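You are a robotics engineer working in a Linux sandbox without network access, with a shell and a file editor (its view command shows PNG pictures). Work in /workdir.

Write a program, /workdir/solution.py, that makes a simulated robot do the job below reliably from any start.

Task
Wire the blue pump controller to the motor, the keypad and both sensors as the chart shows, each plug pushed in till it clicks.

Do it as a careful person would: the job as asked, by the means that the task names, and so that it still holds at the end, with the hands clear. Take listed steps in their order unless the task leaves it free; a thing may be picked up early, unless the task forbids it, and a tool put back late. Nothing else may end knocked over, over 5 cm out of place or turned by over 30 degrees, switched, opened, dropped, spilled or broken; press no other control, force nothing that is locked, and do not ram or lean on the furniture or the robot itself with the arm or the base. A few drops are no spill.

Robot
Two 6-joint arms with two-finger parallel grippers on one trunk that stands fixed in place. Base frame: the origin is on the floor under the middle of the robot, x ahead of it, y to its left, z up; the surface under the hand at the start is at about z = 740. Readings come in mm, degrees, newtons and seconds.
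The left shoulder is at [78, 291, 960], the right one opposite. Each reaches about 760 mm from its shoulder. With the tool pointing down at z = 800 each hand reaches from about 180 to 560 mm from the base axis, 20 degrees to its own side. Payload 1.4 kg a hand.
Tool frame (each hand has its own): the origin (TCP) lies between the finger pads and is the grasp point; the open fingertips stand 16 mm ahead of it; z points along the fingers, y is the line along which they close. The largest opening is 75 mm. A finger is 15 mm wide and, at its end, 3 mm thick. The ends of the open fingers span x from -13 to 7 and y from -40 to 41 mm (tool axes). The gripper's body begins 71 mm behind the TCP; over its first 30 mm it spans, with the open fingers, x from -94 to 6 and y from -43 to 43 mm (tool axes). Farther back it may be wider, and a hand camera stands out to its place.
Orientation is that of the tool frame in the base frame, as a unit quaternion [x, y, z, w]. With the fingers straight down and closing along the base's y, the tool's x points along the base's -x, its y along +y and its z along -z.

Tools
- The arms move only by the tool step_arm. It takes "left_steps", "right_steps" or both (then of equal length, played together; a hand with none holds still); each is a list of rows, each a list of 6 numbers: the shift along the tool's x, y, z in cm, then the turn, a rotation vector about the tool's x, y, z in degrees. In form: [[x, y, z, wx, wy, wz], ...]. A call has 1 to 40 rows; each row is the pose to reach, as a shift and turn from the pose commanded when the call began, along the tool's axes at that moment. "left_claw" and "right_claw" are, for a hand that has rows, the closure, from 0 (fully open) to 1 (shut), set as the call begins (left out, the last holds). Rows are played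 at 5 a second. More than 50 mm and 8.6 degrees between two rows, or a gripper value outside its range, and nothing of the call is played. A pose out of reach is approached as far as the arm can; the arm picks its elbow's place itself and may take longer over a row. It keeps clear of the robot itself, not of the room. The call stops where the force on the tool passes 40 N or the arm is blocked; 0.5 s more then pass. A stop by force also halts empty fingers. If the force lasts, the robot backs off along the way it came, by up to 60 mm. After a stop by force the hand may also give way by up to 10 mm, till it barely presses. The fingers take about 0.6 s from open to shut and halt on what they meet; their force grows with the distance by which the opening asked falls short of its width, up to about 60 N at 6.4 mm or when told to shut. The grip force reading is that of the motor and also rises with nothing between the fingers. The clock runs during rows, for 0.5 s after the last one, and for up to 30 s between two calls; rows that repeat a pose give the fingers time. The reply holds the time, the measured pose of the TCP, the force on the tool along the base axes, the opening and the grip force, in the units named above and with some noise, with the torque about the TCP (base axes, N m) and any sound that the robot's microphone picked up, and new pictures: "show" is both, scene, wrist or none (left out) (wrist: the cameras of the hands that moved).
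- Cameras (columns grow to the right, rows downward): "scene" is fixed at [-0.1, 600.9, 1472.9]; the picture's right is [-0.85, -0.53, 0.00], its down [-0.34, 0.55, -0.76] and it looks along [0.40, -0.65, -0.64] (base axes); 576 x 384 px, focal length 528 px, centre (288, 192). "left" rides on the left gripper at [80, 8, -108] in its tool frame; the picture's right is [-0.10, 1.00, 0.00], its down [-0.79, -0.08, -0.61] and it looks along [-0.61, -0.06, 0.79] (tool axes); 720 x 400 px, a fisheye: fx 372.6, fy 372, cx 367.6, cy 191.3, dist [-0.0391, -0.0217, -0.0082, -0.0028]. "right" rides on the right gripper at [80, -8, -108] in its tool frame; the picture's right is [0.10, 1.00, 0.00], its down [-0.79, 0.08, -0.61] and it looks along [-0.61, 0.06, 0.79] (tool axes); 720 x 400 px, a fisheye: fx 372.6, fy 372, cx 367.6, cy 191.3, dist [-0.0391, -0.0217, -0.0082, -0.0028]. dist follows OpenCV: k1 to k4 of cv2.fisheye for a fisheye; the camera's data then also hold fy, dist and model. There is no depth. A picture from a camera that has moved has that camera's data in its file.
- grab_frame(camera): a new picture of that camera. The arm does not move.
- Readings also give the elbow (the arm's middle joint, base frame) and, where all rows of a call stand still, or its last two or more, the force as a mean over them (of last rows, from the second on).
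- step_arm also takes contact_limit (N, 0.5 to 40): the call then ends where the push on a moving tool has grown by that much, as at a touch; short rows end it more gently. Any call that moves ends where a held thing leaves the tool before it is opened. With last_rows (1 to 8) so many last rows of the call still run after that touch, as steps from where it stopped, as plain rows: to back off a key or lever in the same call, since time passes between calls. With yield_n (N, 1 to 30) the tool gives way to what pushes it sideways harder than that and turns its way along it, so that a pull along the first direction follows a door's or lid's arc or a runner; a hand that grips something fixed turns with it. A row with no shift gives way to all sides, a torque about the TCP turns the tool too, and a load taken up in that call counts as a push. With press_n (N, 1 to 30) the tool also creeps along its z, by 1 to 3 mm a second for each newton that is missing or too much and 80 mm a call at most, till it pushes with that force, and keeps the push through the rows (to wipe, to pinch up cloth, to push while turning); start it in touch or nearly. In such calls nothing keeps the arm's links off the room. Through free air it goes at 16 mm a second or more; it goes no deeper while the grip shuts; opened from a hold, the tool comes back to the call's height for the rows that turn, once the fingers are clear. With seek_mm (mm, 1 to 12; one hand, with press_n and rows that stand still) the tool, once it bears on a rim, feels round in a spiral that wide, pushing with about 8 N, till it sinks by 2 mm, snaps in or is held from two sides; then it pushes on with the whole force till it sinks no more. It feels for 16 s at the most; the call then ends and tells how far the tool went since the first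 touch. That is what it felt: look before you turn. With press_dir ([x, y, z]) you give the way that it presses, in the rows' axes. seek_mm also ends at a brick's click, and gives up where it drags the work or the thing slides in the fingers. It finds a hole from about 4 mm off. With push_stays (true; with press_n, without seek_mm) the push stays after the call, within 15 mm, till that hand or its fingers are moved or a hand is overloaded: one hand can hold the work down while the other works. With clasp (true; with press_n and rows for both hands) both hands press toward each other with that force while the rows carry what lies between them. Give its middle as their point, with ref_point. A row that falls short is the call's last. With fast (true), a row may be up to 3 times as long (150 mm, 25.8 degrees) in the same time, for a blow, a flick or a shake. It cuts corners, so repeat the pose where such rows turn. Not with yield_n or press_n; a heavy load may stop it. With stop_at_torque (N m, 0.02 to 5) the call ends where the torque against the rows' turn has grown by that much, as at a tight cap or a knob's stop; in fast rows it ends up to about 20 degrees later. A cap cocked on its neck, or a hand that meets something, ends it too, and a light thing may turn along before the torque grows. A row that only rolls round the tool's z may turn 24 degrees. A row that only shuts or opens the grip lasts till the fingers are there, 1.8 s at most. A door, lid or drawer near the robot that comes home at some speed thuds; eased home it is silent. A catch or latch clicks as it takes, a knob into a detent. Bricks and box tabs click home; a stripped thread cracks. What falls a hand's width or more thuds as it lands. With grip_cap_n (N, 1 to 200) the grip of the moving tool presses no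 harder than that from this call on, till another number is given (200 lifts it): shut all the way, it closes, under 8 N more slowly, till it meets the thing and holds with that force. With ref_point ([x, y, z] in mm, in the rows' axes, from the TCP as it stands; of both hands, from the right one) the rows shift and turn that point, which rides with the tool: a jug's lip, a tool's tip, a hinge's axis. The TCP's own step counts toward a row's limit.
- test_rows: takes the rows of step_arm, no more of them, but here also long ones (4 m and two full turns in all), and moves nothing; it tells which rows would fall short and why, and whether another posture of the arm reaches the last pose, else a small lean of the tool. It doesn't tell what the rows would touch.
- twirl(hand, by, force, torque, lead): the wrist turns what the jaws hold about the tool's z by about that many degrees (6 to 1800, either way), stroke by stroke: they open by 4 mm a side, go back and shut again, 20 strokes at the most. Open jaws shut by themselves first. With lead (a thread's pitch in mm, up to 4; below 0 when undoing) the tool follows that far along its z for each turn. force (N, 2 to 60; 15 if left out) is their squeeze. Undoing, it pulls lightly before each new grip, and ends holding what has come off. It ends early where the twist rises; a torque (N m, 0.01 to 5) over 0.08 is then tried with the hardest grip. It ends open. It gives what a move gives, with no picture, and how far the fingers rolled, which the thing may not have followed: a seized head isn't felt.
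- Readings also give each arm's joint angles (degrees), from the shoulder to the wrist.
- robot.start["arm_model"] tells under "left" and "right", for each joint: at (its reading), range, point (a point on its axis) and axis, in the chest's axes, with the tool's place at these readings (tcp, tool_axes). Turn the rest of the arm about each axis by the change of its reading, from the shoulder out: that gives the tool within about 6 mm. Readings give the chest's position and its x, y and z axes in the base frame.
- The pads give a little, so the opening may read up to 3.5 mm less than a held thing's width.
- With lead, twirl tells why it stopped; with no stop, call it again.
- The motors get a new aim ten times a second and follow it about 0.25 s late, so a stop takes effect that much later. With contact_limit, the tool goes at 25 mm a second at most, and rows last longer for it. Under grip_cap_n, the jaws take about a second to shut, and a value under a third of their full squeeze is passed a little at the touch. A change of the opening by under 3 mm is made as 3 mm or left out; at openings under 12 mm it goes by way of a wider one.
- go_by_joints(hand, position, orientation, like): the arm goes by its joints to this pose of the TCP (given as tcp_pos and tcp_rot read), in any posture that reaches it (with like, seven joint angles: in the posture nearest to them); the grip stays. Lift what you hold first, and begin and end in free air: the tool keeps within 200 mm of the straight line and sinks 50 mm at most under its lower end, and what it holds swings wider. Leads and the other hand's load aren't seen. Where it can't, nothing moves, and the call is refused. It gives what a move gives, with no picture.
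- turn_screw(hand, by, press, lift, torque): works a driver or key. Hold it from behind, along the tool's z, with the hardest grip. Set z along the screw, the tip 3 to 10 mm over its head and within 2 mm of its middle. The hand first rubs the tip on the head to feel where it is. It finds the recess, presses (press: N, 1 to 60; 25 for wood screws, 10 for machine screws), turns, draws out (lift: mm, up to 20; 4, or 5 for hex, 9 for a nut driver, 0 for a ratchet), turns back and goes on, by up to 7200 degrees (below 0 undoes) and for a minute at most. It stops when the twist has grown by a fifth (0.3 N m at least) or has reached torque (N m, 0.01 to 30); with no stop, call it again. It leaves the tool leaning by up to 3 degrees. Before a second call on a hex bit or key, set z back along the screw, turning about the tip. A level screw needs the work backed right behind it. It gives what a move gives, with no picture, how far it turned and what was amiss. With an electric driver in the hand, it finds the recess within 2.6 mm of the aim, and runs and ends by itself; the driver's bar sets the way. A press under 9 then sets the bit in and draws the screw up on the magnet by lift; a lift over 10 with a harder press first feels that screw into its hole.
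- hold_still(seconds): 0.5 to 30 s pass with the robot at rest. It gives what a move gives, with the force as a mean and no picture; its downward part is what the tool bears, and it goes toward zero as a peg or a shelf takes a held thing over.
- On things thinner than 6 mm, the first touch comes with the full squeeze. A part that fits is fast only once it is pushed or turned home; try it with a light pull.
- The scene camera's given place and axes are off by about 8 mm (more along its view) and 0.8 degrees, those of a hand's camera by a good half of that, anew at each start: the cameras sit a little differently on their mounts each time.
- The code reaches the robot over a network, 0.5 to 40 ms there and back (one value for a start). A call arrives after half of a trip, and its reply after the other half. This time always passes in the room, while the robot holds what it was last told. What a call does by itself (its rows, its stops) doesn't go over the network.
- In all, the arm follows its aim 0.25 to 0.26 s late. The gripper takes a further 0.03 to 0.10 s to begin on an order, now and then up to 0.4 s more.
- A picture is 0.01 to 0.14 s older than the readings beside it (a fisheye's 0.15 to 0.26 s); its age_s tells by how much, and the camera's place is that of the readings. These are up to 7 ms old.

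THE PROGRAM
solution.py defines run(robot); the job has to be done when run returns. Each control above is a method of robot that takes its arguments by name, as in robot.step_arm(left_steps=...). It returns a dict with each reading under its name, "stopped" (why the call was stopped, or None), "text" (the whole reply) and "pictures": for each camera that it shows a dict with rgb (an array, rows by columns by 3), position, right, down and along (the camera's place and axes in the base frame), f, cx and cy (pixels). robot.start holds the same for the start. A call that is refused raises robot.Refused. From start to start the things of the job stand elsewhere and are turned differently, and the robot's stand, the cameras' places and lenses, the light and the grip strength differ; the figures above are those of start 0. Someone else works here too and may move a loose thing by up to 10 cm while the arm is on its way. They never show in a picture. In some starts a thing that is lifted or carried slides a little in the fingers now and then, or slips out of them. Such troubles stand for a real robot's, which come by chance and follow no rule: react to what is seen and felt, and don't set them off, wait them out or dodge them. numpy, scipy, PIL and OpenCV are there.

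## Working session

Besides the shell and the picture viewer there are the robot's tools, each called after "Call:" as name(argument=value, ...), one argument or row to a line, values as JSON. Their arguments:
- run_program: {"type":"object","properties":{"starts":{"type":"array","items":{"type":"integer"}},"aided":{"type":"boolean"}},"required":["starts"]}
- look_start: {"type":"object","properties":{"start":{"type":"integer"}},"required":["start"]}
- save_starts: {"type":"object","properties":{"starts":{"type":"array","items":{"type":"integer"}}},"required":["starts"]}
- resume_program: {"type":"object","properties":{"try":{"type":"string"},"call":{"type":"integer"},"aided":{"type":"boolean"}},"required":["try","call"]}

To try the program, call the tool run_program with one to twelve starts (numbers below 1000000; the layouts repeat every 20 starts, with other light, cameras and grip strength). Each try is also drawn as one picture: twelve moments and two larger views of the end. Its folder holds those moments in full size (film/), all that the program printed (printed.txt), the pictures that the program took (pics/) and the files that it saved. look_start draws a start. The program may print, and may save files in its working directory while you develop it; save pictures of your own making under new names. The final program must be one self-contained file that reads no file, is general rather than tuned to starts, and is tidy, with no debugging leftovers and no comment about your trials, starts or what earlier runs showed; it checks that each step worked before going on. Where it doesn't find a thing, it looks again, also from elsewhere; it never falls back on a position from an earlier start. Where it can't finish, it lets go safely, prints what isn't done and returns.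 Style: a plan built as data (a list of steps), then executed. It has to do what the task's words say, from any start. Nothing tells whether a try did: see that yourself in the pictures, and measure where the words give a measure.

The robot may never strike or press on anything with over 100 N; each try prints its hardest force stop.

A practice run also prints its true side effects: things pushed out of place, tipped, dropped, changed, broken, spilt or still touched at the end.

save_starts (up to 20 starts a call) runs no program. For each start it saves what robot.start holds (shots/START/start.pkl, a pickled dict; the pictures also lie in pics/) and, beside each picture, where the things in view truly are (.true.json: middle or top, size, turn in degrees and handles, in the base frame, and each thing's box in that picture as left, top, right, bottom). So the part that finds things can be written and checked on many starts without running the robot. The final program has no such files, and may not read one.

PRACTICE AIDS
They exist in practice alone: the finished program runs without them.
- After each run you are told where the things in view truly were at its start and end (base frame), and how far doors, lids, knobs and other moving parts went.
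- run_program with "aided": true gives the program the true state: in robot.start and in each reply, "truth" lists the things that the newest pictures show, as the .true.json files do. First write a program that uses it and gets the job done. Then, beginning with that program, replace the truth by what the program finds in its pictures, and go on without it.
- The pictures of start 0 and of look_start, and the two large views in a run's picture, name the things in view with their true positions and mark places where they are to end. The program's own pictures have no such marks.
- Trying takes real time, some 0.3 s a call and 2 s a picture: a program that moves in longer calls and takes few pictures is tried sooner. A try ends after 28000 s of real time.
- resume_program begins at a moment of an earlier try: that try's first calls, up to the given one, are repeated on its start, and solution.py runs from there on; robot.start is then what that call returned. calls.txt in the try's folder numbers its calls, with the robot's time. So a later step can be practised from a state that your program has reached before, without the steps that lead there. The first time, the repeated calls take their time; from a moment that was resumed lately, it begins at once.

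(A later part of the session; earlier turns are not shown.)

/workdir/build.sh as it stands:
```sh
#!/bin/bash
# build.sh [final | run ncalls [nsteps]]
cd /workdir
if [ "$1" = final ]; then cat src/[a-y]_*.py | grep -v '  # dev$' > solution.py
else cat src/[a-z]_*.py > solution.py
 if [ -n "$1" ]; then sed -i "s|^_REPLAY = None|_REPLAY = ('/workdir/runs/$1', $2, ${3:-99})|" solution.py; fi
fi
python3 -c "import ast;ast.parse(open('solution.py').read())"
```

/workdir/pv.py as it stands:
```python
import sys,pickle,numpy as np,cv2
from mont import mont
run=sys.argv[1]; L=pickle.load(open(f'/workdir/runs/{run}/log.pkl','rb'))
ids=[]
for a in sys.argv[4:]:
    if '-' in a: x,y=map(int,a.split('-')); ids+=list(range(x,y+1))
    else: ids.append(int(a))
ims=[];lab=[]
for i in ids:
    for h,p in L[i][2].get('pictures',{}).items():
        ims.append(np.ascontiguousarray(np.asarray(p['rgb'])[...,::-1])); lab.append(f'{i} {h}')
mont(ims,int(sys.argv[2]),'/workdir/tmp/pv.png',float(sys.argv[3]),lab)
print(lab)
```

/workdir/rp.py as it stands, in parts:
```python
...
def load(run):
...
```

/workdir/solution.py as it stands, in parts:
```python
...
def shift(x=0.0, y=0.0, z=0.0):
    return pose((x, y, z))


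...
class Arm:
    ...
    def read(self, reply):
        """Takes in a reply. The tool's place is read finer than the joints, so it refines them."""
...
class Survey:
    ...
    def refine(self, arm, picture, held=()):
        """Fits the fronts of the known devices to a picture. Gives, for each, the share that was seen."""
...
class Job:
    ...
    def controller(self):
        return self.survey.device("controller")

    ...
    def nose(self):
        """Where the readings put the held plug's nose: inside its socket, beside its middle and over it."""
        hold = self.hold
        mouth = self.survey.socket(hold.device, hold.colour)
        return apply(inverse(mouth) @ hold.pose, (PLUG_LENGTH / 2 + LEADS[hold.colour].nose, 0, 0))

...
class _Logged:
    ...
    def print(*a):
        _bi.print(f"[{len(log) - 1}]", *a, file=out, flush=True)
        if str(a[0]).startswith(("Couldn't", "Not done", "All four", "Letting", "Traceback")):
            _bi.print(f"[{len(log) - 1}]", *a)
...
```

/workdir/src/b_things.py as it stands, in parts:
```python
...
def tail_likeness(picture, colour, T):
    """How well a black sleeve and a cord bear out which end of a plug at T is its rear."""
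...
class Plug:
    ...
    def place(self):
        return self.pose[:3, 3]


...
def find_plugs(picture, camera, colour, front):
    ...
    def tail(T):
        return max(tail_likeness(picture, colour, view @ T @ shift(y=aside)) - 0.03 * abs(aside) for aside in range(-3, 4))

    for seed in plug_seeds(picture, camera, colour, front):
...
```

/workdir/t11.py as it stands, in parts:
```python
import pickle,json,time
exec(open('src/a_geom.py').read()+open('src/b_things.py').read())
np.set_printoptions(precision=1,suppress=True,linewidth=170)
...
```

View /workdir/tmp/t54.png

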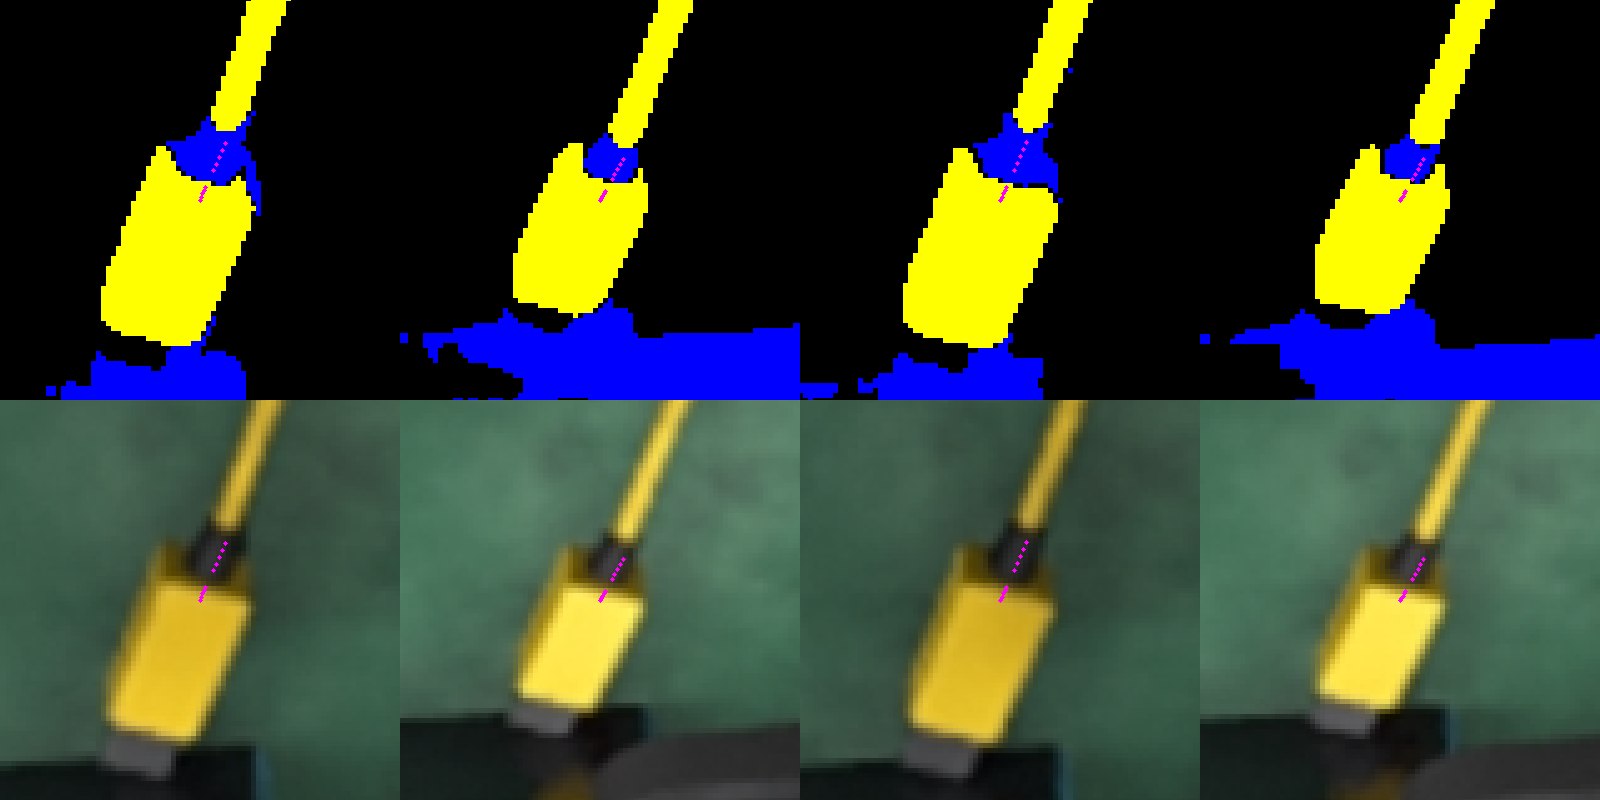

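```bash
cd /workdir && python3 - <<'EOF'
p='src/b_things.py'; s=open(p).read()
s=s.replace("""        return max(tail_likeness(picture, colour, view @ T @ shift(y=aside)) - 0.03 * abs(aside) for aside in range(-3, 4))
""","""        return max(tail_likeness(picture, colour, view @ T @ shift(x=-back)) - 0.02 * back for back in (0, 4, 8))
""")
open(p,'w').write(s)
EOF
./build.sh && python3 t53.py 041_start93 left yellow 378 379 380 381
cat > t56.py <<'EOF'
# old against new plug finder on all search pictures of aided runs
import sys,pickle,glob,numpy as np
np.set_printoptions(precision=1,suppress=True,linewidth=200)
N={'__name__':'x'}; exec(open('solution.py').read(),N)
from collections import Counter
tot=Counter()
for folder in sys.argv[1:]:
    log=pickle.load(open(f'{folder}/log.pkl','rb'))
    O={'__name__':'x'}; exec(open(f'{folder}/solution.py').read(),O); O['print']=lambda *a:None; O['dump']=lambda *a:None
    class R:
        Refused=KeyError
        start,n=log[0][2],0
        def __getattr__(self,name):
            def call(**k):
                R.n+=1
                return log[R.n][2]
            return call
    job=O['Job'](R())
    for step in O['make_plan']()[:3]: O['carry_out'](job,step)
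    n0=R.n
    ctl=[t for t in log[0][2]['truth'] if 'controller' in t['name']]
    for i in range(n0+1,len(log)):
        name,k,rep=log[i]
        for side in rep.get('pictures',{}):
            if side=='scene' or rep[side+'_opening']<70 or rep[side+'_tcp_pos'][2]<865: continue
            arm=job.arms[side]; arm.read(rep); pic=O['Picture'](rep['pictures'][side]); job.survey.refine(arm,pic)
            for colour in O['LEADS']:
                truths=[t for t in rep.get('truth',[]) if t['name']==colour+' plug']
                res={}
                for tag,M in (('old',O),('new',N)):
                    out=[]
                    for p in M['find_plugs'](pic,arm.camera,colour,job.controller[0,3]):
                        near=[t for t in truths if np.linalg.norm(np.array(t['centre'][:2])-p.place[:2])<35]
                        if not near: kind='false'
                        else:
                            t=min(near,key=lambda t:np.linalg.norm(np.array(t['centre'][:2])-p.place[:2]))
                            kind='seated' if t['centre'][2]>775 else 'ok' if abs(O['wrap'](t['yaw']+90-O['heading'](p.pose)))<60 else 'reversed'
                        kind+='*' if p.score>1.75 else ''
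                        tot[tag,kind]+=1; out.append(kind)
                    res[tag]=sorted(out)
                if res['old']!=res['new']: print(folder,i,side,colour,res,flush=True)
print(sorted(tot.items()))
EOF
(timeout 560 python3 t56.py runs/041_start9[13] runs/039_start8[04] > tmp/a.txt 2>&1 &
timeout 560 python3 t56.py $(ls -d runs/037_* | head -5) > tmp/b.txt 2>&1; wait); cat tmp/a.txt tmp/b.txt; ls -d runs/039* runs/037* runs/041*
```

```text
378 old [([456.0, -13.0], 160, 1.95)] new [([456.0, -13.0], -20, 2.04)] [([463.0, -13.0, 747.0], -114.0), ([475.0, 90.0, 785.0], -90.0)]
379 old [([453.0, -13.0], 161, 1.82)] new [([453.0, -13.0], 161, 1.92)] [([463.0, -13.0, 747.0], -114.0), ([475.0, 90.0, 785.0], -90.0)]
380 old [([456.0, -13.0], 161, 1.87)] new [([456.0, -13.0], -19, 2.04)] [([463.0, -13.0, 747.0], -114.0), ([475.0, 90.0, 785.0], -90.0)]
381 old [([453.0, -12.0], 161, 1.89)] new [([453.0, -12.0], 161, 1.96)] [([463.0, -13.0, 747.0], -114.0), ([475.0, 90.0, 785.0], -90.0)]
runs/041_start91 15 right yellow {'old': [], 'new': ['ok*', 'ok*']}
runs/041_start91 36 right yellow {'old': ['ok*'], 'new': ['ok*', 'ok*']}
runs/041_start91 57 right yellow {'old': ['ok*'], 'new': ['ok*', 'ok*']}
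runs/041_start91 123 right yellow {'old': [], 'new': ['ok*', 'ok*']}
runs/041_start91 136 right yellow {'old': ['ok*'], 'new': ['ok*', 'ok*']}
runs/041_start91 157 right yellow {'old': [], 'new': ['ok*', 'ok*']}
runs/041_start91 168 right yellow {'old': ['ok*'], 'new': ['ok*', 'ok*']}
runs/041_start91 190 right yellow {'old': [], 'new': ['ok*', 'ok*']}
runs/041_start91 203 right yellow {'old': [], 'new': ['ok*', 'ok*']}
runs/041_start93 49 right red {'old': ['ok*'], 'new': ['ok', 'ok*']}
runs/041_start93 113 left blue {'old': ['ok*'], 'new': ['ok*', 'reversed']}
runs/041_start93 170 right blue {'old': [], 'new': ['ok']}
runs/041_start93 171 right blue {'old': [], 'new': ['ok']}
runs/041_start93 175 right white {'old': [], 'new': ['ok*']}
runs/041_start93 188 right blue {'old': ['ok*'], 'new': ['ok*', 'ok*']}
runs/041_start93 210 right blue {'old': ['ok*'], 'new': ['ok*', 'ok*']}
runs/041_start93 211 right blue {'old': [], 'new': ['ok*']}
runs/041_start93 224 right blue {'old': [], 'new': ['ok*', 'ok*']}
runs/041_start93 247 right blue {'old': [], 'new': ['ok*']}
runs/041_start93 305 left yellow {'old': [], 'new': ['ok*', 'ok*']}
runs/041_start93 378 left yellow {'old': ['reversed*'], 'new': ['ok*']}
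runs/041_start93 380 left yellow {'old': ['reversed*'], 'new': ['ok*']}
runs/041_start93 382 left yellow {'old': ['reversed*'], 'new': ['ok*']}
runs/041_start93 384 left yellow {'old': ['reversed*'], 'new': ['ok*']}
runs/041_start93 385 left yellow {'old': ['reversed*'], 'new': ['ok*']}
runs/041_start93 401 left yellow {'old': ['reversed*'], 'new': ['ok*']}
runs/041_start93 402 left yellow {'old': ['reversed*'], 'new': ['ok*']}
runs/041_start93 457 right white {'old': ['ok'], 'new': ['ok*']}
runs/041_start93 519 left yellow {'old': ['reversed*'], 'new': ['ok*']}
runs/041_start93 521 left yellow {'old': ['reversed*'], 'new': ['ok*']}
runs/041_start93 523 left yellow {'old': ['reversed*'], 'new': ['ok*']}
runs/041_start93 524 left yellow {'old': ['reversed*'], 'new': ['ok*']}
runs/041_start93 525 left yellow {'old': ['reversed*'], 'new': ['ok*']}
runs/041_start93 537 left yellow {'old': [], 'new': ['ok*']}
runs/039_start80 36 right red {'old': ['ok*'], 'new': ['ok*', 'ok*']}
runs/039_start80 47 right red {'old': ['ok*'], 'new': ['ok', 'ok*']}
runs/039_start80 88 right blue {'old': ['ok*'], 'new': ['ok*', 'ok*']}
runs/039_start80 101 right blue {'old': [], 'new': ['ok*', 'ok*']}
runs/039_start80 172 left yellow {'old': ['ok*'], 'new': ['ok*', 'ok*']}
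runs/039_start80 173 left yellow {'old': [], 'new': ['ok*', 'ok*']}
runs/039_start80 191 left yellow {'old': ['ok*'], 'new': ['ok*', 'ok*']}
runs/039_start80 201 left yellow {'old': ['ok*'], 'new': ['ok*', 'ok*']}
runs/039_start80 202 left yellow {'old': [], 'new': ['ok*']}
runs/039_start80 224 left yellow {'old': [], 'new': ['ok*']}
runs/039_start80 400 right white {'old': [], 'new': ['ok*']}
[(('new', 'false'), 1), (('new', 'ok'), 28), (('new', 'ok*'), 739), (('new', 'reversed'), 2), (('new', 'reversed*'), 10), (('old', 'false'), 1), (('old', 'ok'), 25), (('old', 'ok*'), 690), (('old', 'reversed'), 1), (('old', 'reversed*'), 22)]
runs/037_start60 119 right red {'old': ['ok'], 'new': ['ok*']}
runs/037_start60 133 right blue {'old': ['ok*'], 'new': ['ok*', 'ok*']}
runs/037_start60 149 right blue {'old': ['ok*'], 'new': ['ok*', 'ok*']}
runs/037_start60 165 right blue {'old': ['ok*'], 'new': ['ok*', 'ok*']}
runs/037_start60 412 right white {'old': [], 'new': ['ok*']}
runs/037_start60 453 right white {'old': [], 'new': ['ok*']}
runs/037_start62 15 right yellow {'old': ['ok*'], 'new': ['ok*', 'ok*']}
runs/037_start62 134 right yellow {'old': ['ok*'], 'new': ['ok*', 'ok*']}
runs/037_start62 147 right blue {'old': ['ok*'], 'new': ['ok*', 'ok*']}
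runs/037_start62 148 right blue {'old': [], 'new': ['ok*', 'ok*']}
runs/037_start62 158 right yellow {'old': ['ok*'], 'new': ['ok*', 'ok*']}
runs/037_start62 158 right blue {'old': ['ok', 'ok*'], 'new': ['ok*', 'ok*']}
runs/037_start62 161 right white {'old': [], 'new': ['ok*']}
runs/037_start62 203 right yellow {'old': ['ok*', 'reversed*'], 'new': ['ok*', 'ok*']}
runs/037_start62 271 left yellow {'old': [], 'new': ['ok*']}
runs/037_start62 272 left yellow {'old': ['ok'], 'new': ['ok', 'ok*']}
runs/037_start62 274 left red {'old': [], 'new': ['ok*']}
runs/037_start62 285 left yellow {'old': [], 'new': ['ok*']}
runs/037_start62 491 right white {'old': [], 'new': ['ok*']}
runs/037_start62 507 right white {'old': [], 'new': ['ok*']}
runs/037_start64 136 right blue {'old': ['ok*'], 'new': ['ok*', 'ok*']}
runs/037_start64 400 right white {'old': [], 'new': ['ok*']}
runs/037_start66 15 right yellow {'old': ['ok*'], 'new': ['ok*', 'ok*']}
runs/037_start66 35 right yellow {'old': ['ok*'], 'new': ['ok*', 'ok*']}
runs/037_start66 47 right yellow {'old': ['ok*'], 'new': ['ok*', 'ok*']}
runs/037_start66 69 right yellow {'old': [], 'new': ['ok*', 'ok*']}
runs/037_start66 136 right yellow {'old': [], 'new': ['ok*', 'ok*']}
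runs/037_start66 165 right yellow {'old': ['ok*'], 'new': ['ok*', 'ok*']}
runs/037_start66 178 right yellow {'old': [], 'new': ['ok*', 'ok*']}
runs/037_start66 212 right yellow {'old': ['ok*'], 'new': ['ok*', 'ok*']}
runs/037_start66 233 right yellow {'old': [], 'new': ['ok*', 'ok*']}
runs/037_start66 278 left yellow {'old': ['ok*'], 'new': ['ok*', 'reversed*']}
runs/037_start66 279 left yellow {'old': [], 'new': ['reversed*']}
runs/037_start66 284 left yellow {'old': ['ok*'], 'new': ['ok*', 'reversed*']}
runs/037_start66 285 left yellow {'old': [], 'new': ['reversed*']}
runs/037_start66 290 left yellow {'old': ['ok*'], 'new': ['ok*', 'reversed*']}
runs/037_start66 291 left yellow {'old': [], 'new': ['reversed*']}
runs/037_start66 296 left yellow {'old': ['ok*'], 'new': ['ok*', 'reversed*']}
runs/037_start66 297 left yellow {'old': [], 'new': ['reversed*']}
runs/037_start66 302 left yellow {'old': ['ok*'], 'new': ['ok*', 'reversed*']}
runs/037_start66 303 left yellow {'old': [], 'new': ['reversed*']}
runs/037_start66 316 left yellow {'old': ['reversed*'], 'new': ['reversed*', 'reversed*']}
runs/037_start66 317 left yellow {'old': [], 'new': ['reversed*']}
runs/037_start66 345 left yellow {'old': [], 'new': ['reversed*']}
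runs/037_start66 346 left yellow {'old': [], 'new': ['reversed*']}
runs/037_start66 375 right yellow {'old': [], 'new': ['reversed*']}
runs/037_start66 377 right yellow {'old': ['false'], 'new': ['false', 'false']}
runs/037_start66 382 right yellow {'old': [], 'new': ['reversed*']}
runs/037_start66 389 right yellow {'old': [], 'new': ['reversed*']}
runs/037_start66 396 right yellow {'old': [], 'new': ['reversed*']}
runs/037_start66 403 right yellow {'old': [], 'new': ['reversed*']}
runs/037_start66 411 right yellow {'old': [], 'new': ['reversed*']}
runs/037_start66 418 right yellow {'old': [], 'new': ['reversed*']}
runs/037_start66 425 right yellow {'old': [], 'new': ['reversed*']}
runs/037_start66 432 right yellow {'old': [], 'new': ['reversed*']}
runs/037_start66 439 right yellow {'old': [], 'new': ['reversed*']}
runs/037_start66 458 left yellow {'old': ['reversed'], 'new': ['reversed*']}
runs/037_start66 460 left yellow {'old': [], 'new': ['reversed']}
[(('new', 'false'), 18), (('new', 'false*'), 17), (('new', 'ok'), 40), (('new', 'ok*'), 873), (('new', 'reversed'), 6), (('new', 'reversed*'), 49), (('old', 'false'), 17), (('old', 'false*'), 17), (('old', 'ok'), 42), (('old', 'ok*'), 837), (('old', 'reversed'), 6), (('old', 'reversed*'), 25)]
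runs/037_start60
runs/037_start62
runs/037_start64
runs/037_start65
runs/037_start66
runs/037_start67
runs/039_start80
runs/039_start82
runs/039_start84
runs/039_start86
runs/039_start87
runs/039_start97
runs/041_start88
runs/041_start89
runs/041_start91
runs/041_start93
runs/041_start95
runs/041_start98
```

```bash
cd /workdir && diff old/v7/b_things.py src/b_things.py; python3 t53.py 037_start66 left yellow 278 279 316 345; python3 pv.py 037_start66 2 1.3 278 279 316 345
```

```text
303a304,306
>     def tail(T):
>         return max(tail_likeness(picture, colour, view @ T @ shift(x=-back)) - 0.02 * back for back in (0, 4, 8))
> 
307,309c310,312
<         tail, T = max(((tail_likeness(picture, colour, view @ U), U) for U in (T, turned_round(T))), key=lambda pair: pair[0])
<         if share > 0.5 and body > 0.55 and tail > 0.3:
<             plugs.append(Plug(colour, T, share + body + 0.5 * tail, camera[:3, 3]))
---
>         T = max(T, turned_round(T), key=tail)
>         if share > 0.5 and body > 0.55 and tail(T) > 0.3:
>             plugs.append(Plug(colour, T, share + body + 0.5 * tail(T), camera[:3, 3]))
278 old [([337.0, 53.0], -79, 2.22)] new [([337.0, 53.0], -79, 2.32), ([469.0, 189.0], 8, 1.99)] [([335.0, 60.0, 748.0], -159.0), ([460.0, 194.0, 748.0], -168.0)]
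279 old [] new [([465.0, 188.0], 7, 2.02)] [([335.0, 60.0, 748.0], -159.0), ([460.0, 194.0, 748.0], -168.0)]
316 old [([370.0, 44.0], -84, 2.3)] new [([370.0, 44.0], -84, 2.3), ([469.0, 168.0], 8, 2.25)] [([371.0, 47.0, 747.0], 7.0), ([464.0, 173.0, 747.0], 99.0)]
345 old [] new [([458.0, 187.0], 28, 2.26)] [([475.0, 122.0, 784.0], 90.0), ([451.0, 191.0, 749.0], 123.0)]
['278 left', '279 left', '316 left', '345 left']
```

View /workdir/tmp/pv.png

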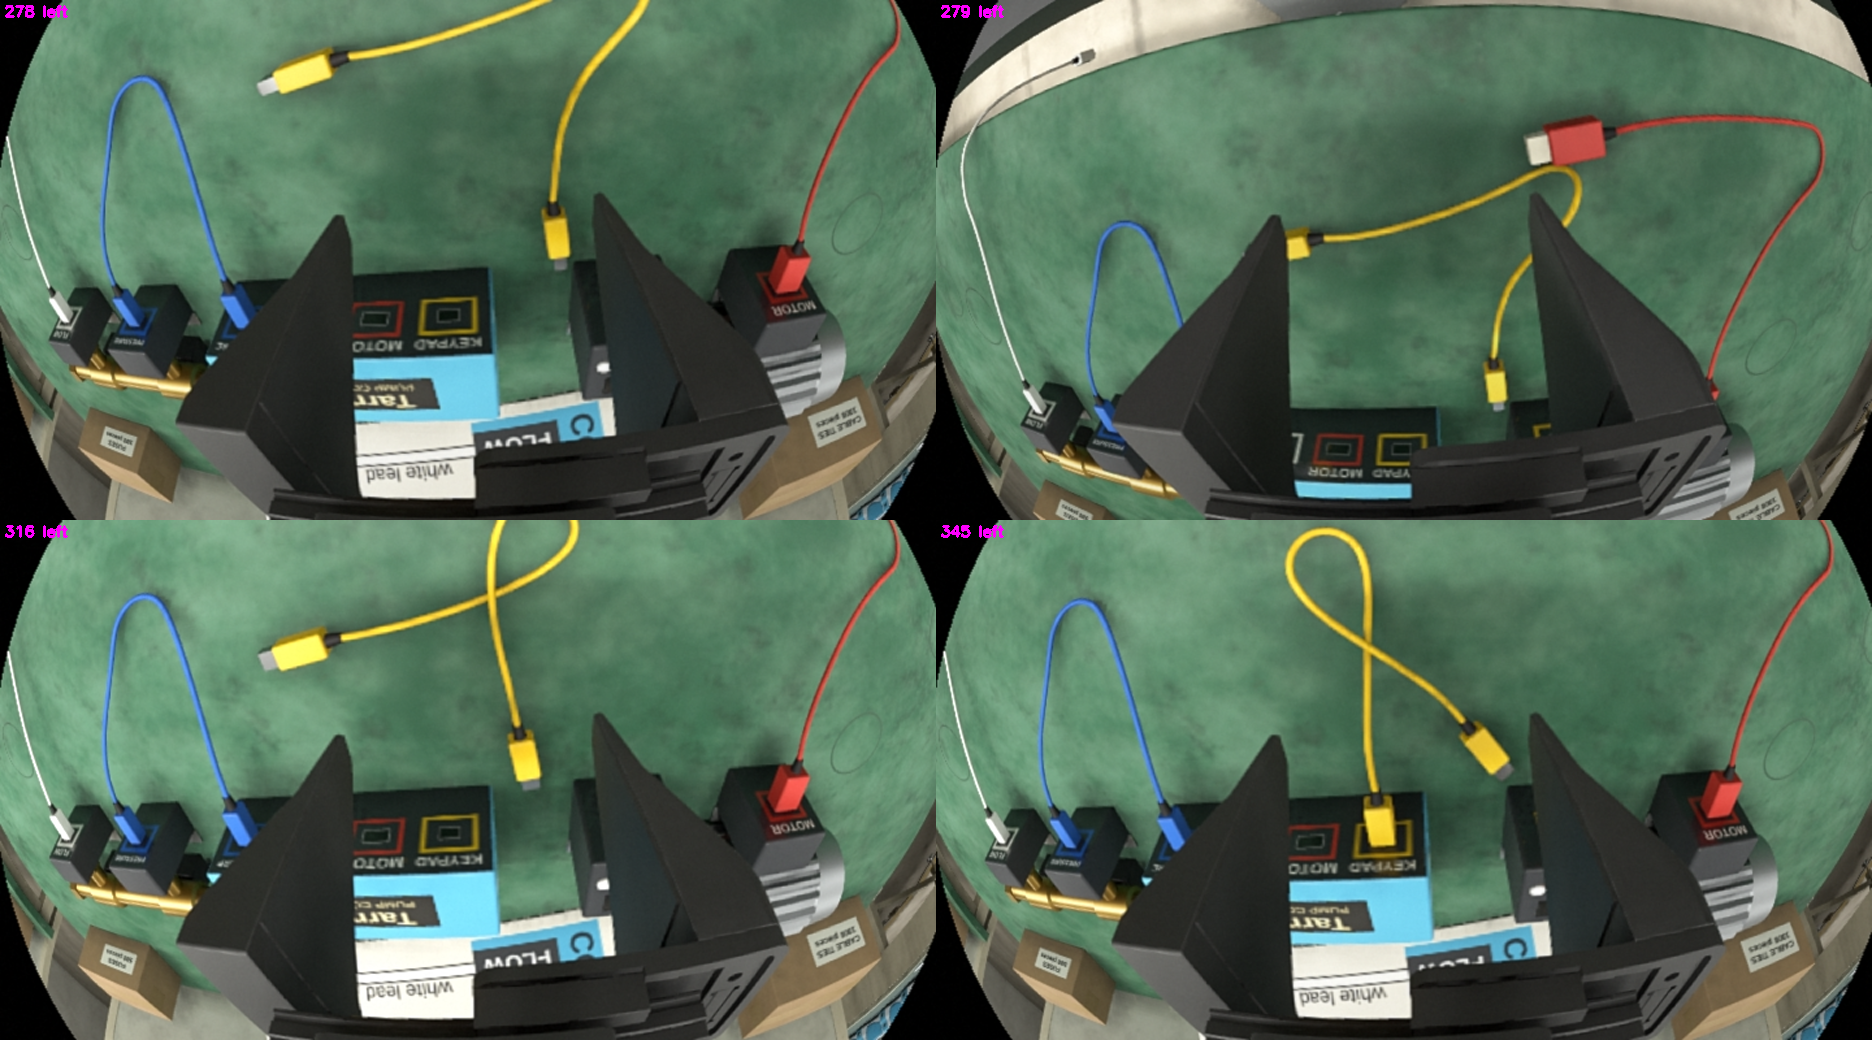

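```bash
cd /workdir && python3 - <<'EOF'
p='src/b_things.py'; s=open(p).read()
s=s.replace("""    def tail(T):
        return max(""","""    def tail(T):
        \"\"\"A shaded rear face can put the fit too far toward the nose.\"\"\"
        return max(""")
open(p,'w').write(s)
EOF
./build.sh && grep -n "^_FAULTS\|^_REPLAY" solution.py && mkdir -p old/v8 && cp src/* old/v8/
```

```text
1736:_REPLAY = None
1819:_FAULTS = {}
```

Call:
run_program(
  starts=[100,101,102,103,104,105,106,107,108,109],
  aided=true,
)

```text
start 100: the program ran to its end; ended at 576 s after 214 calls; force stops 0; side effects: none; picture: runs/042_start100/film.png
truly, at the start (base frame, mm): red lead middle [351.0, 233.0, 742.0]; red plug middle [323.0, 103.0, 748.0], turned 177.0 degrees; red plug middle [367.0, 101.0, 748.0], turned 177.0 degrees; yellow lead middle [426.0, 293.0, 743.0]; yellow plug middle [422.0, 184.0, 747.0], turned -170.0 degrees; yellow plug middle [465.0, 192.0, 747.0], turned -170.0 degrees; blue lead middle [426.0, -41.0, 743.0]; blue plug middle [421.0, 66.0, 747.0], turned -9.0 degrees; blue plug middle [465.0, 59.0, 747.0], turned -10.0 degrees; white lead middle [455.0, -205.0, 743.0]; white plug middle [421.0, -78.0, 747.0], turned 6.0 degrees; white plug middle [465.0, -74.0, 747.0], turned 5.0 degrees
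truly, at the end (base frame, mm): red lead middle [419.0, 216.0, 762.0]; red plug middle [525.0, 74.0, 785.0], turned -90.0 degrees; red plug middle [525.0, 360.0, 785.0], turned -89.0 degrees; yellow lead middle [424.0, 181.0, 763.0]; yellow plug middle [525.0, 122.0, 785.0], turned -90.0 degrees; yellow plug middle [525.0, 240.0, 785.0], turned -90.0 degrees; blue lead middle [424.0, -81.0, 763.0]; blue plug middle [524.0, -22.0, 785.0], turned -90.0 degrees; blue plug middle [524.0, -140.0, 785.0], turned -90.0 degrees; white lead middle [425.0, -115.0, 766.0]; white plug middle [524.0, 26.0, 785.0], turned -90.0 degrees; white plug middle [524.0, -260.0, 785.0], turned -90.0 degrees
[214] All four leads are plugged in.

start 101: the program ran to its end; ended at 537 s after 203 calls; force stops 0; side effects: none; picture: runs/042_start101/film.png
truly, at the start (base frame, mm): red lead middle [257.0, 322.0, 741.0]; red plug middle [309.0, 200.0, 748.0], turned -147.0 degrees; red plug middle [346.0, 224.0, 748.0], turned -147.0 degrees; yellow lead middle [498.0, 180.0, 743.0]; yellow plug middle [436.0, 94.0, 747.0], turned 151.0 degrees; yellow plug middle [474.0, 72.0, 747.0], turned 151.0 degrees; blue lead middle [406.0, -157.0, 743.0]; blue plug middle [398.0, -50.0, 747.0], turned -7.0 degrees; blue plug middle [442.0, -56.0, 747.0], turned -7.0 degrees; white lead middle [320.0, -84.0, 742.0]; white plug middle [293.0, 45.0, 747.0], turned 2.0 degrees; white plug middle [337.0, 47.0, 747.0], turned 2.0 degrees
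truly, at the end (base frame, mm): red lead middle [420.0, 216.0, 763.0]; red plug middle [525.0, 74.0, 785.0], turned -90.0 degrees; red plug middle [525.0, 360.0, 785.0], turned -90.0 degrees; yellow lead middle [424.0, 177.0, 763.0]; yellow plug middle [526.0, 122.0, 785.0], turned -90.0 degrees; yellow plug middle [525.0, 240.0, 785.0], turned -90.0 degrees; blue lead middle [424.0, -81.0, 763.0]; blue plug middle [524.0, -22.0, 785.0], turned -90.0 degrees; blue plug middle [524.0, -140.0, 785.0], turned -90.0 degrees; white lead middle [420.0, -117.0, 764.0]; white plug middle [524.0, 26.0, 785.0], turned -90.0 degrees; white plug middle [524.0, -260.0, 785.0], turned -90.0 degrees
[203] All four leads are plugged in.

start 102: the program ran to its end; ended at 610 s after 231 calls; force stops 0; side effects: none; picture: runs/042_start102/film.png
truly, at the start (base frame, mm): red lead middle [392.0, 304.0, 742.0]; red plug middle [333.0, 185.0, 748.0], turned 163.0 degrees; red plug middle [375.0, 172.0, 748.0], turned 163.0 degrees; yellow lead middle [463.0, 238.0, 743.0]; yellow plug middle [428.0, 135.0, 747.0], turned 172.0 degrees; yellow plug middle [471.0, 129.0, 747.0], turned 172.0 degrees; blue lead middle [457.0, -73.0, 743.0]; blue plug middle [439.0, 32.0, 747.0], turned -2.0 degrees; blue plug middle [483.0, 31.0, 747.0], turned -2.0 degrees; white lead middle [360.0, -35.0, 742.0]; white plug middle [311.0, 87.0, 747.0], turned 12.0 degrees; white plug middle [354.0, 97.0, 747.0], turned 12.0 degrees
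truly, at the end (base frame, mm): red lead middle [419.0, 267.0, 763.0]; red plug middle [525.0, 124.0, 785.0], turned -90.0 degrees; red plug middle [525.0, 410.0, 785.0], turned -90.0 degrees; yellow lead middle [424.0, 231.0, 764.0]; yellow plug middle [526.0, 172.0, 785.0], turned -90.0 degrees; yellow plug middle [525.0, 290.0, 785.0], turned -90.0 degrees; blue lead middle [424.0, -31.0, 763.0]; blue plug middle [524.0, 28.0, 785.0], turned -90.0 degrees; blue plug middle [524.0, -90.0, 785.0], turned -90.0 degrees; white lead middle [420.0, -67.0, 764.0]; white plug middle [524.0, 76.0, 785.0], turned -90.0 degrees; white plug middle [524.0, -210.0, 785.0], turned -90.0 degrees
[23] Couldn't plug the white lead into the flow sensor: the white plug has slid in the fingers
[231] All four leads are plugged in.

start 103: the program ran to its end; ended at 586 s after 224 calls; force stops 0; side effects: none; picture: runs/042_start103/film.png
truly, at the start (base frame, mm): red lead middle [222.0, 62.0, 742.0]; red plug middle [240.0, -69.0, 748.0], turned -163.0 degrees; red plug middle [282.0, -56.0, 748.0], turned -163.0 degrees; yellow lead middle [459.0, 254.0, 743.0]; yellow plug middle [406.0, 165.0, 747.0], turned 150.0 degrees; yellow plug middle [445.0, 143.0, 747.0], turned 150.0 degrees; blue lead middle [447.0, -107.0, 743.0]; blue plug middle [417.0, -4.0, 747.0], turned 4.0 degrees; blue plug middle [461.0, 0.0, 747.0], turned 4.0 degrees; white lead middle [219.0, -272.0, 742.0]; white plug middle [252.0, -144.0, 747.0], turned -24.0 degrees; white plug middle [292.0, -162.0, 747.0], turned -24.0 degrees
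truly, at the end (base frame, mm): red lead middle [369.0, 116.0, 762.0]; red plug middle [475.0, -26.0, 785.0], turned -90.0 degrees; red plug middle [475.0, 260.0, 785.0], turned -89.0 degrees; yellow lead middle [375.0, 71.0, 763.0]; yellow plug middle [475.0, 22.0, 785.0], turned -90.0 degrees; yellow plug middle [476.0, 140.0, 785.0], turned -90.0 degrees; blue lead middle [374.0, -181.0, 763.0]; blue plug middle [474.0, -122.0, 785.0], turned -90.0 degrees; blue plug middle [474.0, -240.0, 785.0], turned -90.0 degrees; white lead middle [370.0, -217.0, 763.0]; white plug middle [474.0, -74.0, 785.0], turned -90.0 degrees; white plug middle [473.0, -360.0, 784.0], turned -90.0 degrees
[224] All four leads are plugged in.

start 104: the program ran to its end; ended at 560 s after 209 calls; force stops 0; side effects: none; picture: runs/042_start104/film.png
truly, at the start (base frame, mm): red lead middle [329.0, 218.0, 744.0]; red plug middle [257.0, 105.0, 748.0], turned 156.0 degrees; red plug middle [297.0, 89.0, 749.0], turned 159.0 degrees; yellow lead middle [348.0, 112.0, 743.0]; yellow plug middle [338.0, 4.0, 747.0], turned -173.0 degrees; yellow plug middle [381.0, 9.0, 747.0], turned -174.0 degrees; blue lead middle [447.0, -262.0, 743.0]; blue plug middle [388.0, -172.0, 747.0], turned 22.0 degrees; blue plug middle [428.0, -156.0, 747.0], turned 22.0 degrees; white lead middle [342.0, -218.0, 742.0]; white plug middle [276.0, -104.0, 747.0], turned 21.0 degrees; white plug middle [317.0, -89.0, 747.0], turned 21.0 degrees
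truly, at the end (base frame, mm): red lead middle [369.0, 116.0, 762.0]; red plug middle [475.0, -26.0, 784.0], turned -90.0 degrees; red plug middle [475.0, 260.0, 785.0], turned -90.0 degrees; yellow lead middle [374.0, 81.0, 763.0]; yellow plug middle [475.0, 22.0, 785.0], turned -90.0 degrees; yellow plug middle [476.0, 140.0, 785.0], turned -90.0 degrees; blue lead middle [374.0, -181.0, 763.0]; blue plug middle [474.0, -122.0, 785.0], turned -90.0 degrees; blue plug middle [474.0, -240.0, 785.0], turned -90.0 degrees; white lead middle [370.0, -217.0, 763.0]; white plug middle [474.0, -74.0, 785.0], turned -90.0 degrees; white plug middle [474.0, -360.0, 785.0], turned -90.0 degrees
[209] All four leads are plugged in.

start 105: the program ran to its end; ended at 547 s after 205 calls; force stops 0; side effects: none; picture: runs/042_start105/film.png
truly, at the start (base frame, mm): red lead middle [331.0, 247.0, 743.0]; red plug middle [310.0, 112.0, 748.0], turned 179.0 degrees; red plug middle [351.0, 119.0, 748.0], turned 179.0 degrees; yellow lead middle [395.0, 198.0, 744.0]; yellow plug middle [423.0, 94.0, 747.0], turned -155.0 degrees; yellow plug middle [463.0, 111.0, 747.0], turned -153.0 degrees; blue lead middle [413.0, -183.0, 743.0]; blue plug middle [409.0, -76.0, 747.0], turned -10.0 degrees; blue plug middle [452.0, -83.0, 747.0], turned -10.0 degrees; white lead middle [309.0, -129.0, 742.0]; white plug middle [311.0, 3.0, 747.0], turned -11.0 degrees; white plug middle [355.0, -6.0, 747.0], turned -11.0 degrees
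truly, at the end (base frame, mm): red lead middle [423.0, 163.0, 761.0]; red plug middle [525.0, 24.0, 785.0], turned -90.0 degrees; red plug middle [525.0, 310.0, 785.0], turned -89.0 degrees; yellow lead middle [432.0, 158.0, 765.0]; yellow plug middle [526.0, 72.0, 785.0], turned -90.0 degrees; yellow plug middle [526.0, 190.0, 785.0], turned -90.0 degrees; blue lead middle [424.0, -131.0, 763.0]; blue plug middle [524.0, -72.0, 785.0], turned -90.0 degrees; blue plug middle [524.0, -190.0, 785.0], turned -90.0 degrees; white lead middle [420.0, -167.0, 763.0]; white plug middle [524.0, -24.0, 785.0], turned -90.0 degrees; white plug middle [524.0, -310.0, 785.0], turned -90.0 degrees
[205] All four leads are plugged in.

start 106: the program ran to its end; ended at 604 s after 222 calls; force stops 0; side effects: none; picture: runs/042_start106/film.png
truly, at the start (base frame, mm): red lead middle [354.0, 340.0, 742.0]; red plug middle [278.0, 230.0, 748.0], turned 155.0 degrees; red plug middle [317.0, 212.0, 748.0], turned 155.0 degrees; yellow lead middle [421.0, 139.0, 743.0]; yellow plug middle [356.0, 52.0, 747.0], turned 154.0 degrees; yellow plug middle [395.0, 33.0, 747.0], turned 154.0 degrees; blue lead middle [455.0, -208.0, 743.0]; blue plug middle [399.0, -124.0, 747.0], turned 33.0 degrees; blue plug middle [436.0, -100.0, 747.0], turned 33.0 degrees; white lead middle [275.0, -242.0, 742.0]; white plug middle [259.0, -111.0, 747.0], turned -2.0 degrees; white plug middle [303.0, -113.0, 747.0], turned -3.0 degrees
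truly, at the end (base frame, mm): red lead middle [369.0, 217.0, 763.0]; red plug middle [475.0, 74.0, 785.0], turned -90.0 degrees; red plug middle [475.0, 360.0, 785.0], turned -90.0 degrees; yellow lead middle [374.0, 183.0, 764.0]; yellow plug middle [476.0, 122.0, 785.0], turned -90.0 degrees; yellow plug middle [476.0, 240.0, 785.0], turned -90.0 degrees; blue lead middle [375.0, -71.0, 763.0]; blue plug middle [474.0, -22.0, 785.0], turned -90.0 degrees; blue plug middle [474.0, -140.0, 785.0], turned -90.0 degrees; white lead middle [370.0, -117.0, 763.0]; white plug middle [474.0, 26.0, 785.0], turned -90.0 degrees; white plug middle [474.0, -260.0, 785.0], turned -90.0 degrees
[222] All four leads are plugged in.

start 107: the program ran to its end; ended at 618 s after 233 calls; force stops 0; side effects: none; picture: runs/042_start107/film.png
truly, at the start (base frame, mm): red lead middle [316.0, 14.0, 742.0]; red plug middle [381.0, -102.0, 748.0], turned -142.0 degrees; red plug middle [415.0, -75.0, 748.0], turned -142.0 degrees; yellow lead middle [347.0, 188.0, 743.0]; yellow plug middle [360.0, 80.0, 747.0], turned -162.0 degrees; yellow plug middle [402.0, 94.0, 747.0], turned -162.0 degrees; blue lead middle [431.0, -362.0, 743.0]; blue plug middle [404.0, -258.0, 747.0], turned 3.0 degrees; blue plug middle [448.0, -256.0, 747.0], turned 3.0 degrees; white lead middle [347.0, -301.0, 742.0]; white plug middle [369.0, -177.0, 747.0], turned -8.0 degrees; white plug middle [413.0, -183.0, 747.0], turned -8.0 degrees
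truly, at the end (base frame, mm): red lead middle [369.0, 116.0, 763.0]; red plug middle [475.0, -26.0, 785.0], turned -90.0 degrees; red plug middle [475.0, 260.0, 785.0], turned -90.0 degrees; yellow lead middle [374.0, 81.0, 763.0]; yellow plug middle [476.0, 22.0, 785.0], turned -90.0 degrees; yellow plug middle [476.0, 140.0, 785.0], turned -90.0 degrees; blue lead middle [374.0, -181.0, 763.0]; blue plug middle [474.0, -122.0, 785.0], turned -90.0 degrees; blue plug middle [474.0, -240.0, 785.0], turned -90.0 degrees; white lead middle [371.0, -211.0, 763.0]; white plug middle [474.0, -74.0, 785.0], turned -90.0 degrees; white plug middle [474.0, -360.0, 785.0], turned -90.0 degrees
[233] All four leads are plugged in.

start 108: the program ran to its end; ended at 624 s after 228 calls; force stops 0; side effects: none; picture: runs/042_start108/film.png
truly, at the start (base frame, mm): red lead middle [372.0, 92.0, 743.0]; red plug middle [298.0, -18.0, 748.0], turned 154.0 degrees; red plug middle [335.0, -34.0, 748.0], turned 159.0 degrees; yellow lead middle [396.0, 57.0, 745.0]; yellow plug middle [412.0, -51.0, 747.0], turned -159.0 degrees; yellow plug middle [454.0, -34.0, 747.0], turned -161.0 degrees; blue lead middle [338.0, -252.0, 744.0]; blue plug middle [376.0, -152.0, 747.0], turned -34.0 degrees; blue plug middle [413.0, -175.0, 747.0], turned -31.0 degrees; white lead middle [326.0, -266.0, 744.0]; white plug middle [260.0, -152.0, 747.0], turned 20.0 degrees; white plug middle [293.0, -138.0, 747.0], turned 23.0 degrees
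truly, at the end (base frame, mm): red lead middle [398.0, 76.0, 769.0]; red plug middle [475.0, -76.0, 784.0], turned -90.0 degrees; red plug middle [475.0, 210.0, 785.0], turned -90.0 degrees; yellow lead middle [409.0, 80.0, 764.0]; yellow plug middle [475.0, -28.0, 785.0], turned -90.0 degrees; yellow plug middle [476.0, 90.0, 785.0], turned -90.0 degrees; blue lead middle [381.0, -254.0, 762.0]; blue plug middle [474.0, -172.0, 785.0], turned -89.0 degrees; blue plug middle [474.0, -290.0, 785.0], turned -90.0 degrees; white lead middle [379.0, -267.0, 769.0]; white plug middle [474.0, -124.0, 785.0], turned -90.0 degrees; white plug middle [474.0, -410.0, 785.0], turned -91.0 degrees
[228] All four leads are plugged in.

start 109: the program ran to its end; ended at 550 s after 209 calls; force stops 0; side effects: none; picture: runs/042_start109/film.png
truly, at the start (base frame, mm): red lead middle [288.0, 289.0, 742.0]; red plug middle [299.0, 156.0, 748.0], turned -166.0 degrees; red plug middle [342.0, 167.0, 748.0], turned -166.0 degrees; yellow lead middle [457.0, 249.0, 743.0]; yellow plug middle [421.0, 146.0, 747.0], turned 173.0 degrees; yellow plug middle [465.0, 141.0, 747.0], turned 173.0 degrees; blue lead middle [383.0, -61.0, 743.0]; blue plug middle [397.0, 45.0, 747.0], turned -19.0 degrees; blue plug middle [438.0, 30.0, 747.0], turned -19.0 degrees; white lead middle [237.0, -95.0, 735.0]; white plug middle [300.0, 21.0, 747.0], turned -38.0 degrees; white plug middle [334.0, -7.0, 747.0], turned -38.0 degrees
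truly, at the end (base frame, mm): red lead middle [419.0, 267.0, 763.0]; red plug middle [525.0, 124.0, 785.0], turned -90.0 degrees; red plug middle [525.0, 410.0, 785.0], turned -90.0 degrees; yellow lead middle [424.0, 231.0, 764.0]; yellow plug middle [526.0, 172.0, 785.0], turned -90.0 degrees; yellow plug middle [526.0, 290.0, 785.0], turned -90.0 degrees; blue lead middle [424.0, -31.0, 763.0]; blue plug middle [524.0, 28.0, 785.0], turned -90.0 degrees; blue plug middle [524.0, -90.0, 784.0], turned -90.0 degrees; white lead middle [420.0, -67.0, 763.0]; white plug middle [524.0, 76.0, 785.0], turned -90.0 degrees; white plug middle [524.0, -210.0, 785.0], turned -90.0 degrees
[209] All four leads are plugged in.
```

```bash
cd /workdir && grep -n "" runs/042_start102/out.txt | sed -n 14,48p | cut -c1-220; for d in runs/042_*; do echo $d strokes $(grep -c "stroke" $d/out.txt) pulls $(grep -c "pull" $d/out.txt) picks $(grep -c "pick" $d/out.txt) setdowns $(grep -c "set down" $d/out.txt) checks $(grep "check" $d/out.txt | awk '{print $NF}' | sort -n | sed -n '1p;$p' | tr '\n' ' '); done
```

```text
14:[13] look {'cont': 1.0, 'flow': 0.8, 'keyp': 1.0, 'pres': 1.0} [-0.63  1.19 -1.05]
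15:[14] look {'cont': 1.0, 'keyp': 1.0} [-0.32  0.07 -0.79]
16:[14] {'pressure sensor': array([ 538.73, -115.38,   -2.87]), 'motor': array([563.94, 383.68,  -2.83]), 'flow sensor': array([ 532.77, -234.9 ,   -2.82]), 'keypad': array([557.99, 263.9 ,  -2.97]), 'controller': array(
17:[14] STEP find all five devices
18:[14] STEP plug the white lead into the flow sensor
19:[15] look {'cont': 1.0, 'flow': 1.0} [ 0.51 -0.38  1.27]
20:[16] look {} [-0.07  0.22  0.15]
21:[16] seen [('blue', array([445.,  13.]), 88, 1, 2.5), ('blue', array([488.,   9.]), 88, 0, 2.5), ('white', array([361.,  85.]), 93, 3, 2.19), ('red', array([346., 177.]), -116, 9, 2.06), ('yellow', array([481., 109.])
22:[17] look {'cont': 0.98} [-2.   -0.46 -0.85]
23:[17] hover 0.0 0.91 0.86 [-2.39 -1.12  1.01 -2.83 -9.92  7.15] [361.89  83.12 747.77] 99 1
24:[17] pick white [361.89  83.12 747.  ] 99 right 34.0 35 8.0 0.0 0
25:[18] look {'cont': 0.99} [ 1.66 -1.45 -0.09]
26:[18] hover 0 0.82 0.8 [ 1.87  0.71  0.21  1.33 -1.19  0.14] [360.88  84.85 747.21] 100 1
27:[20] miss [-0.96  1.09 -1.15 -0.07  0.03  0.08] [-0.3 -1.6  3.3]
28:[22] grip 0.64 [ 0.24  0.31  1.4  -0.01 -0.3   0.06] 0.67 [-0.5   0.23  1.75  0.01 -0.1   0.06] 13.1 [-7.52 -0.3  11.36]
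29:[23] lined [ 0.82 -0.05  1.17  0.2   0.1  -0.06] [-1.01  0.04  0.11]
30:[23] look {'cont': 0.88, 'flow': 1.0, 'pres': 1.0} [1.15 2.58 2.53]
31:[23] grip 0.45 [ 0.26  0.19  2.71 -0.01 -2.52  0.14] 0.65 [-1.79  0.14  2.48 -0.02 -8.28  0.13] 13.0 [-7.14 -0.18 10.34]
32:[23] room -3.7
33:[23] Couldn't plug the white lead into the flow sensor: the white plug has slid in the fingers
34:[23] set down [ 447.21 -190.27  748.3 ] -3 0
35:[29] look {'cont': 1.0, 'flow': 1.0} [ 0.49 -1.73 -1.49]
36:[30] look {} [-0.33  0.23 -0.02]
37:[30] seen [('blue', array([444.,  12.]), 88, 1, 2.49), ('blue', array([488.,   8.]), 89, 0, 2.48), ('white', array([ 446., -192.]), -5, 1, 2.12), ('red', array([346., 176.]), -116, 9, 2.03), ('white', array([323.,  49
38:[31] look {'cont': 0.83, 'pres': 1.0} [0.86 1.21 1.55]
39:[31] hover 0.0 0.91 0.82 [ 0.63  0.52 -0.18 -1.26 -0.79 -0.12] [ 446.37 -191.77  747.57] -5 0
40:[31] pick white [ 446.37 -191.77  747.  ] -5 right 34.0 35 8.0 0.0 0
41:[32] look {'cont': 0.8} [0.05 0.01 0.06]
42:[32] hover 0 0.89 0.71 [ 0.29  0.29  0.44 -0.37  0.61  0.06] [ 446.69 -191.51  747.44] -5 0
43:[33] miss [ 1.44 -1.24 -1.27  0.46  0.16  0.21] [-2.3 -1.4  6.4]
44:[35] grip 0.52 [ 0.8   0.42  3.16 -0.   -1.37  0.31] 0.5 [ 1.05  0.38  1.86  0.03 -8.43  0.31] 13.1 [-10.48  -0.36   8.28]
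45:[36] lined [-1.64 -0.61  0.8  -0.25  0.11  0.1 ] [-1.33 -0.17  0.18]
46:[36] look {'cont': 0.88, 'flow': 1.0, 'pres': 1.0} [-0.1  -0.74  0.01]
47:[36] grip 0.66 [ 0.48  0.34  0.27 -0.01  0.81  0.25] 0.61 [ -0.53   0.3    3.11   0.04 -17.49   0.22] 13.1 [-10.5   -0.3   10.77]
48:[36] room 7.0
runs/042_start100 strokes 31 pulls 0 picks 9 setdowns 1 checks -0.34 0.44
runs/042_start101 strokes 32 pulls 0 picks 8 setdowns 0 checks -0.6 0.2
runs/042_start102 strokes 34 pulls 0 picks 10 setdowns 2 checks -0.53 0.44
runs/042_start103 strokes 31 pulls 0 picks 9 setdowns 1 checks -0.2 0.47
runs/042_start104 strokes 32 pulls 0 picks 8 setdowns 0 checks -0.19 0.65
runs/042_start105 strokes 31 pulls 0 picks 8 setdowns 0 checks -0.21 0.54
runs/042_start106 strokes 31 pulls 0 picks 9 setdowns 1 checks -0.23 0.27
runs/042_start107 strokes 35 pulls 0 picks 10 setdowns 2 checks -0.52 0.45
runs/042_start108 strokes 34 pulls 0 picks 9 setdowns 1 checks -0.48 0.81
runs/042_start109 strokes 32 pulls 0 picks 8 setdowns 0 checks -0.41 0.58
```

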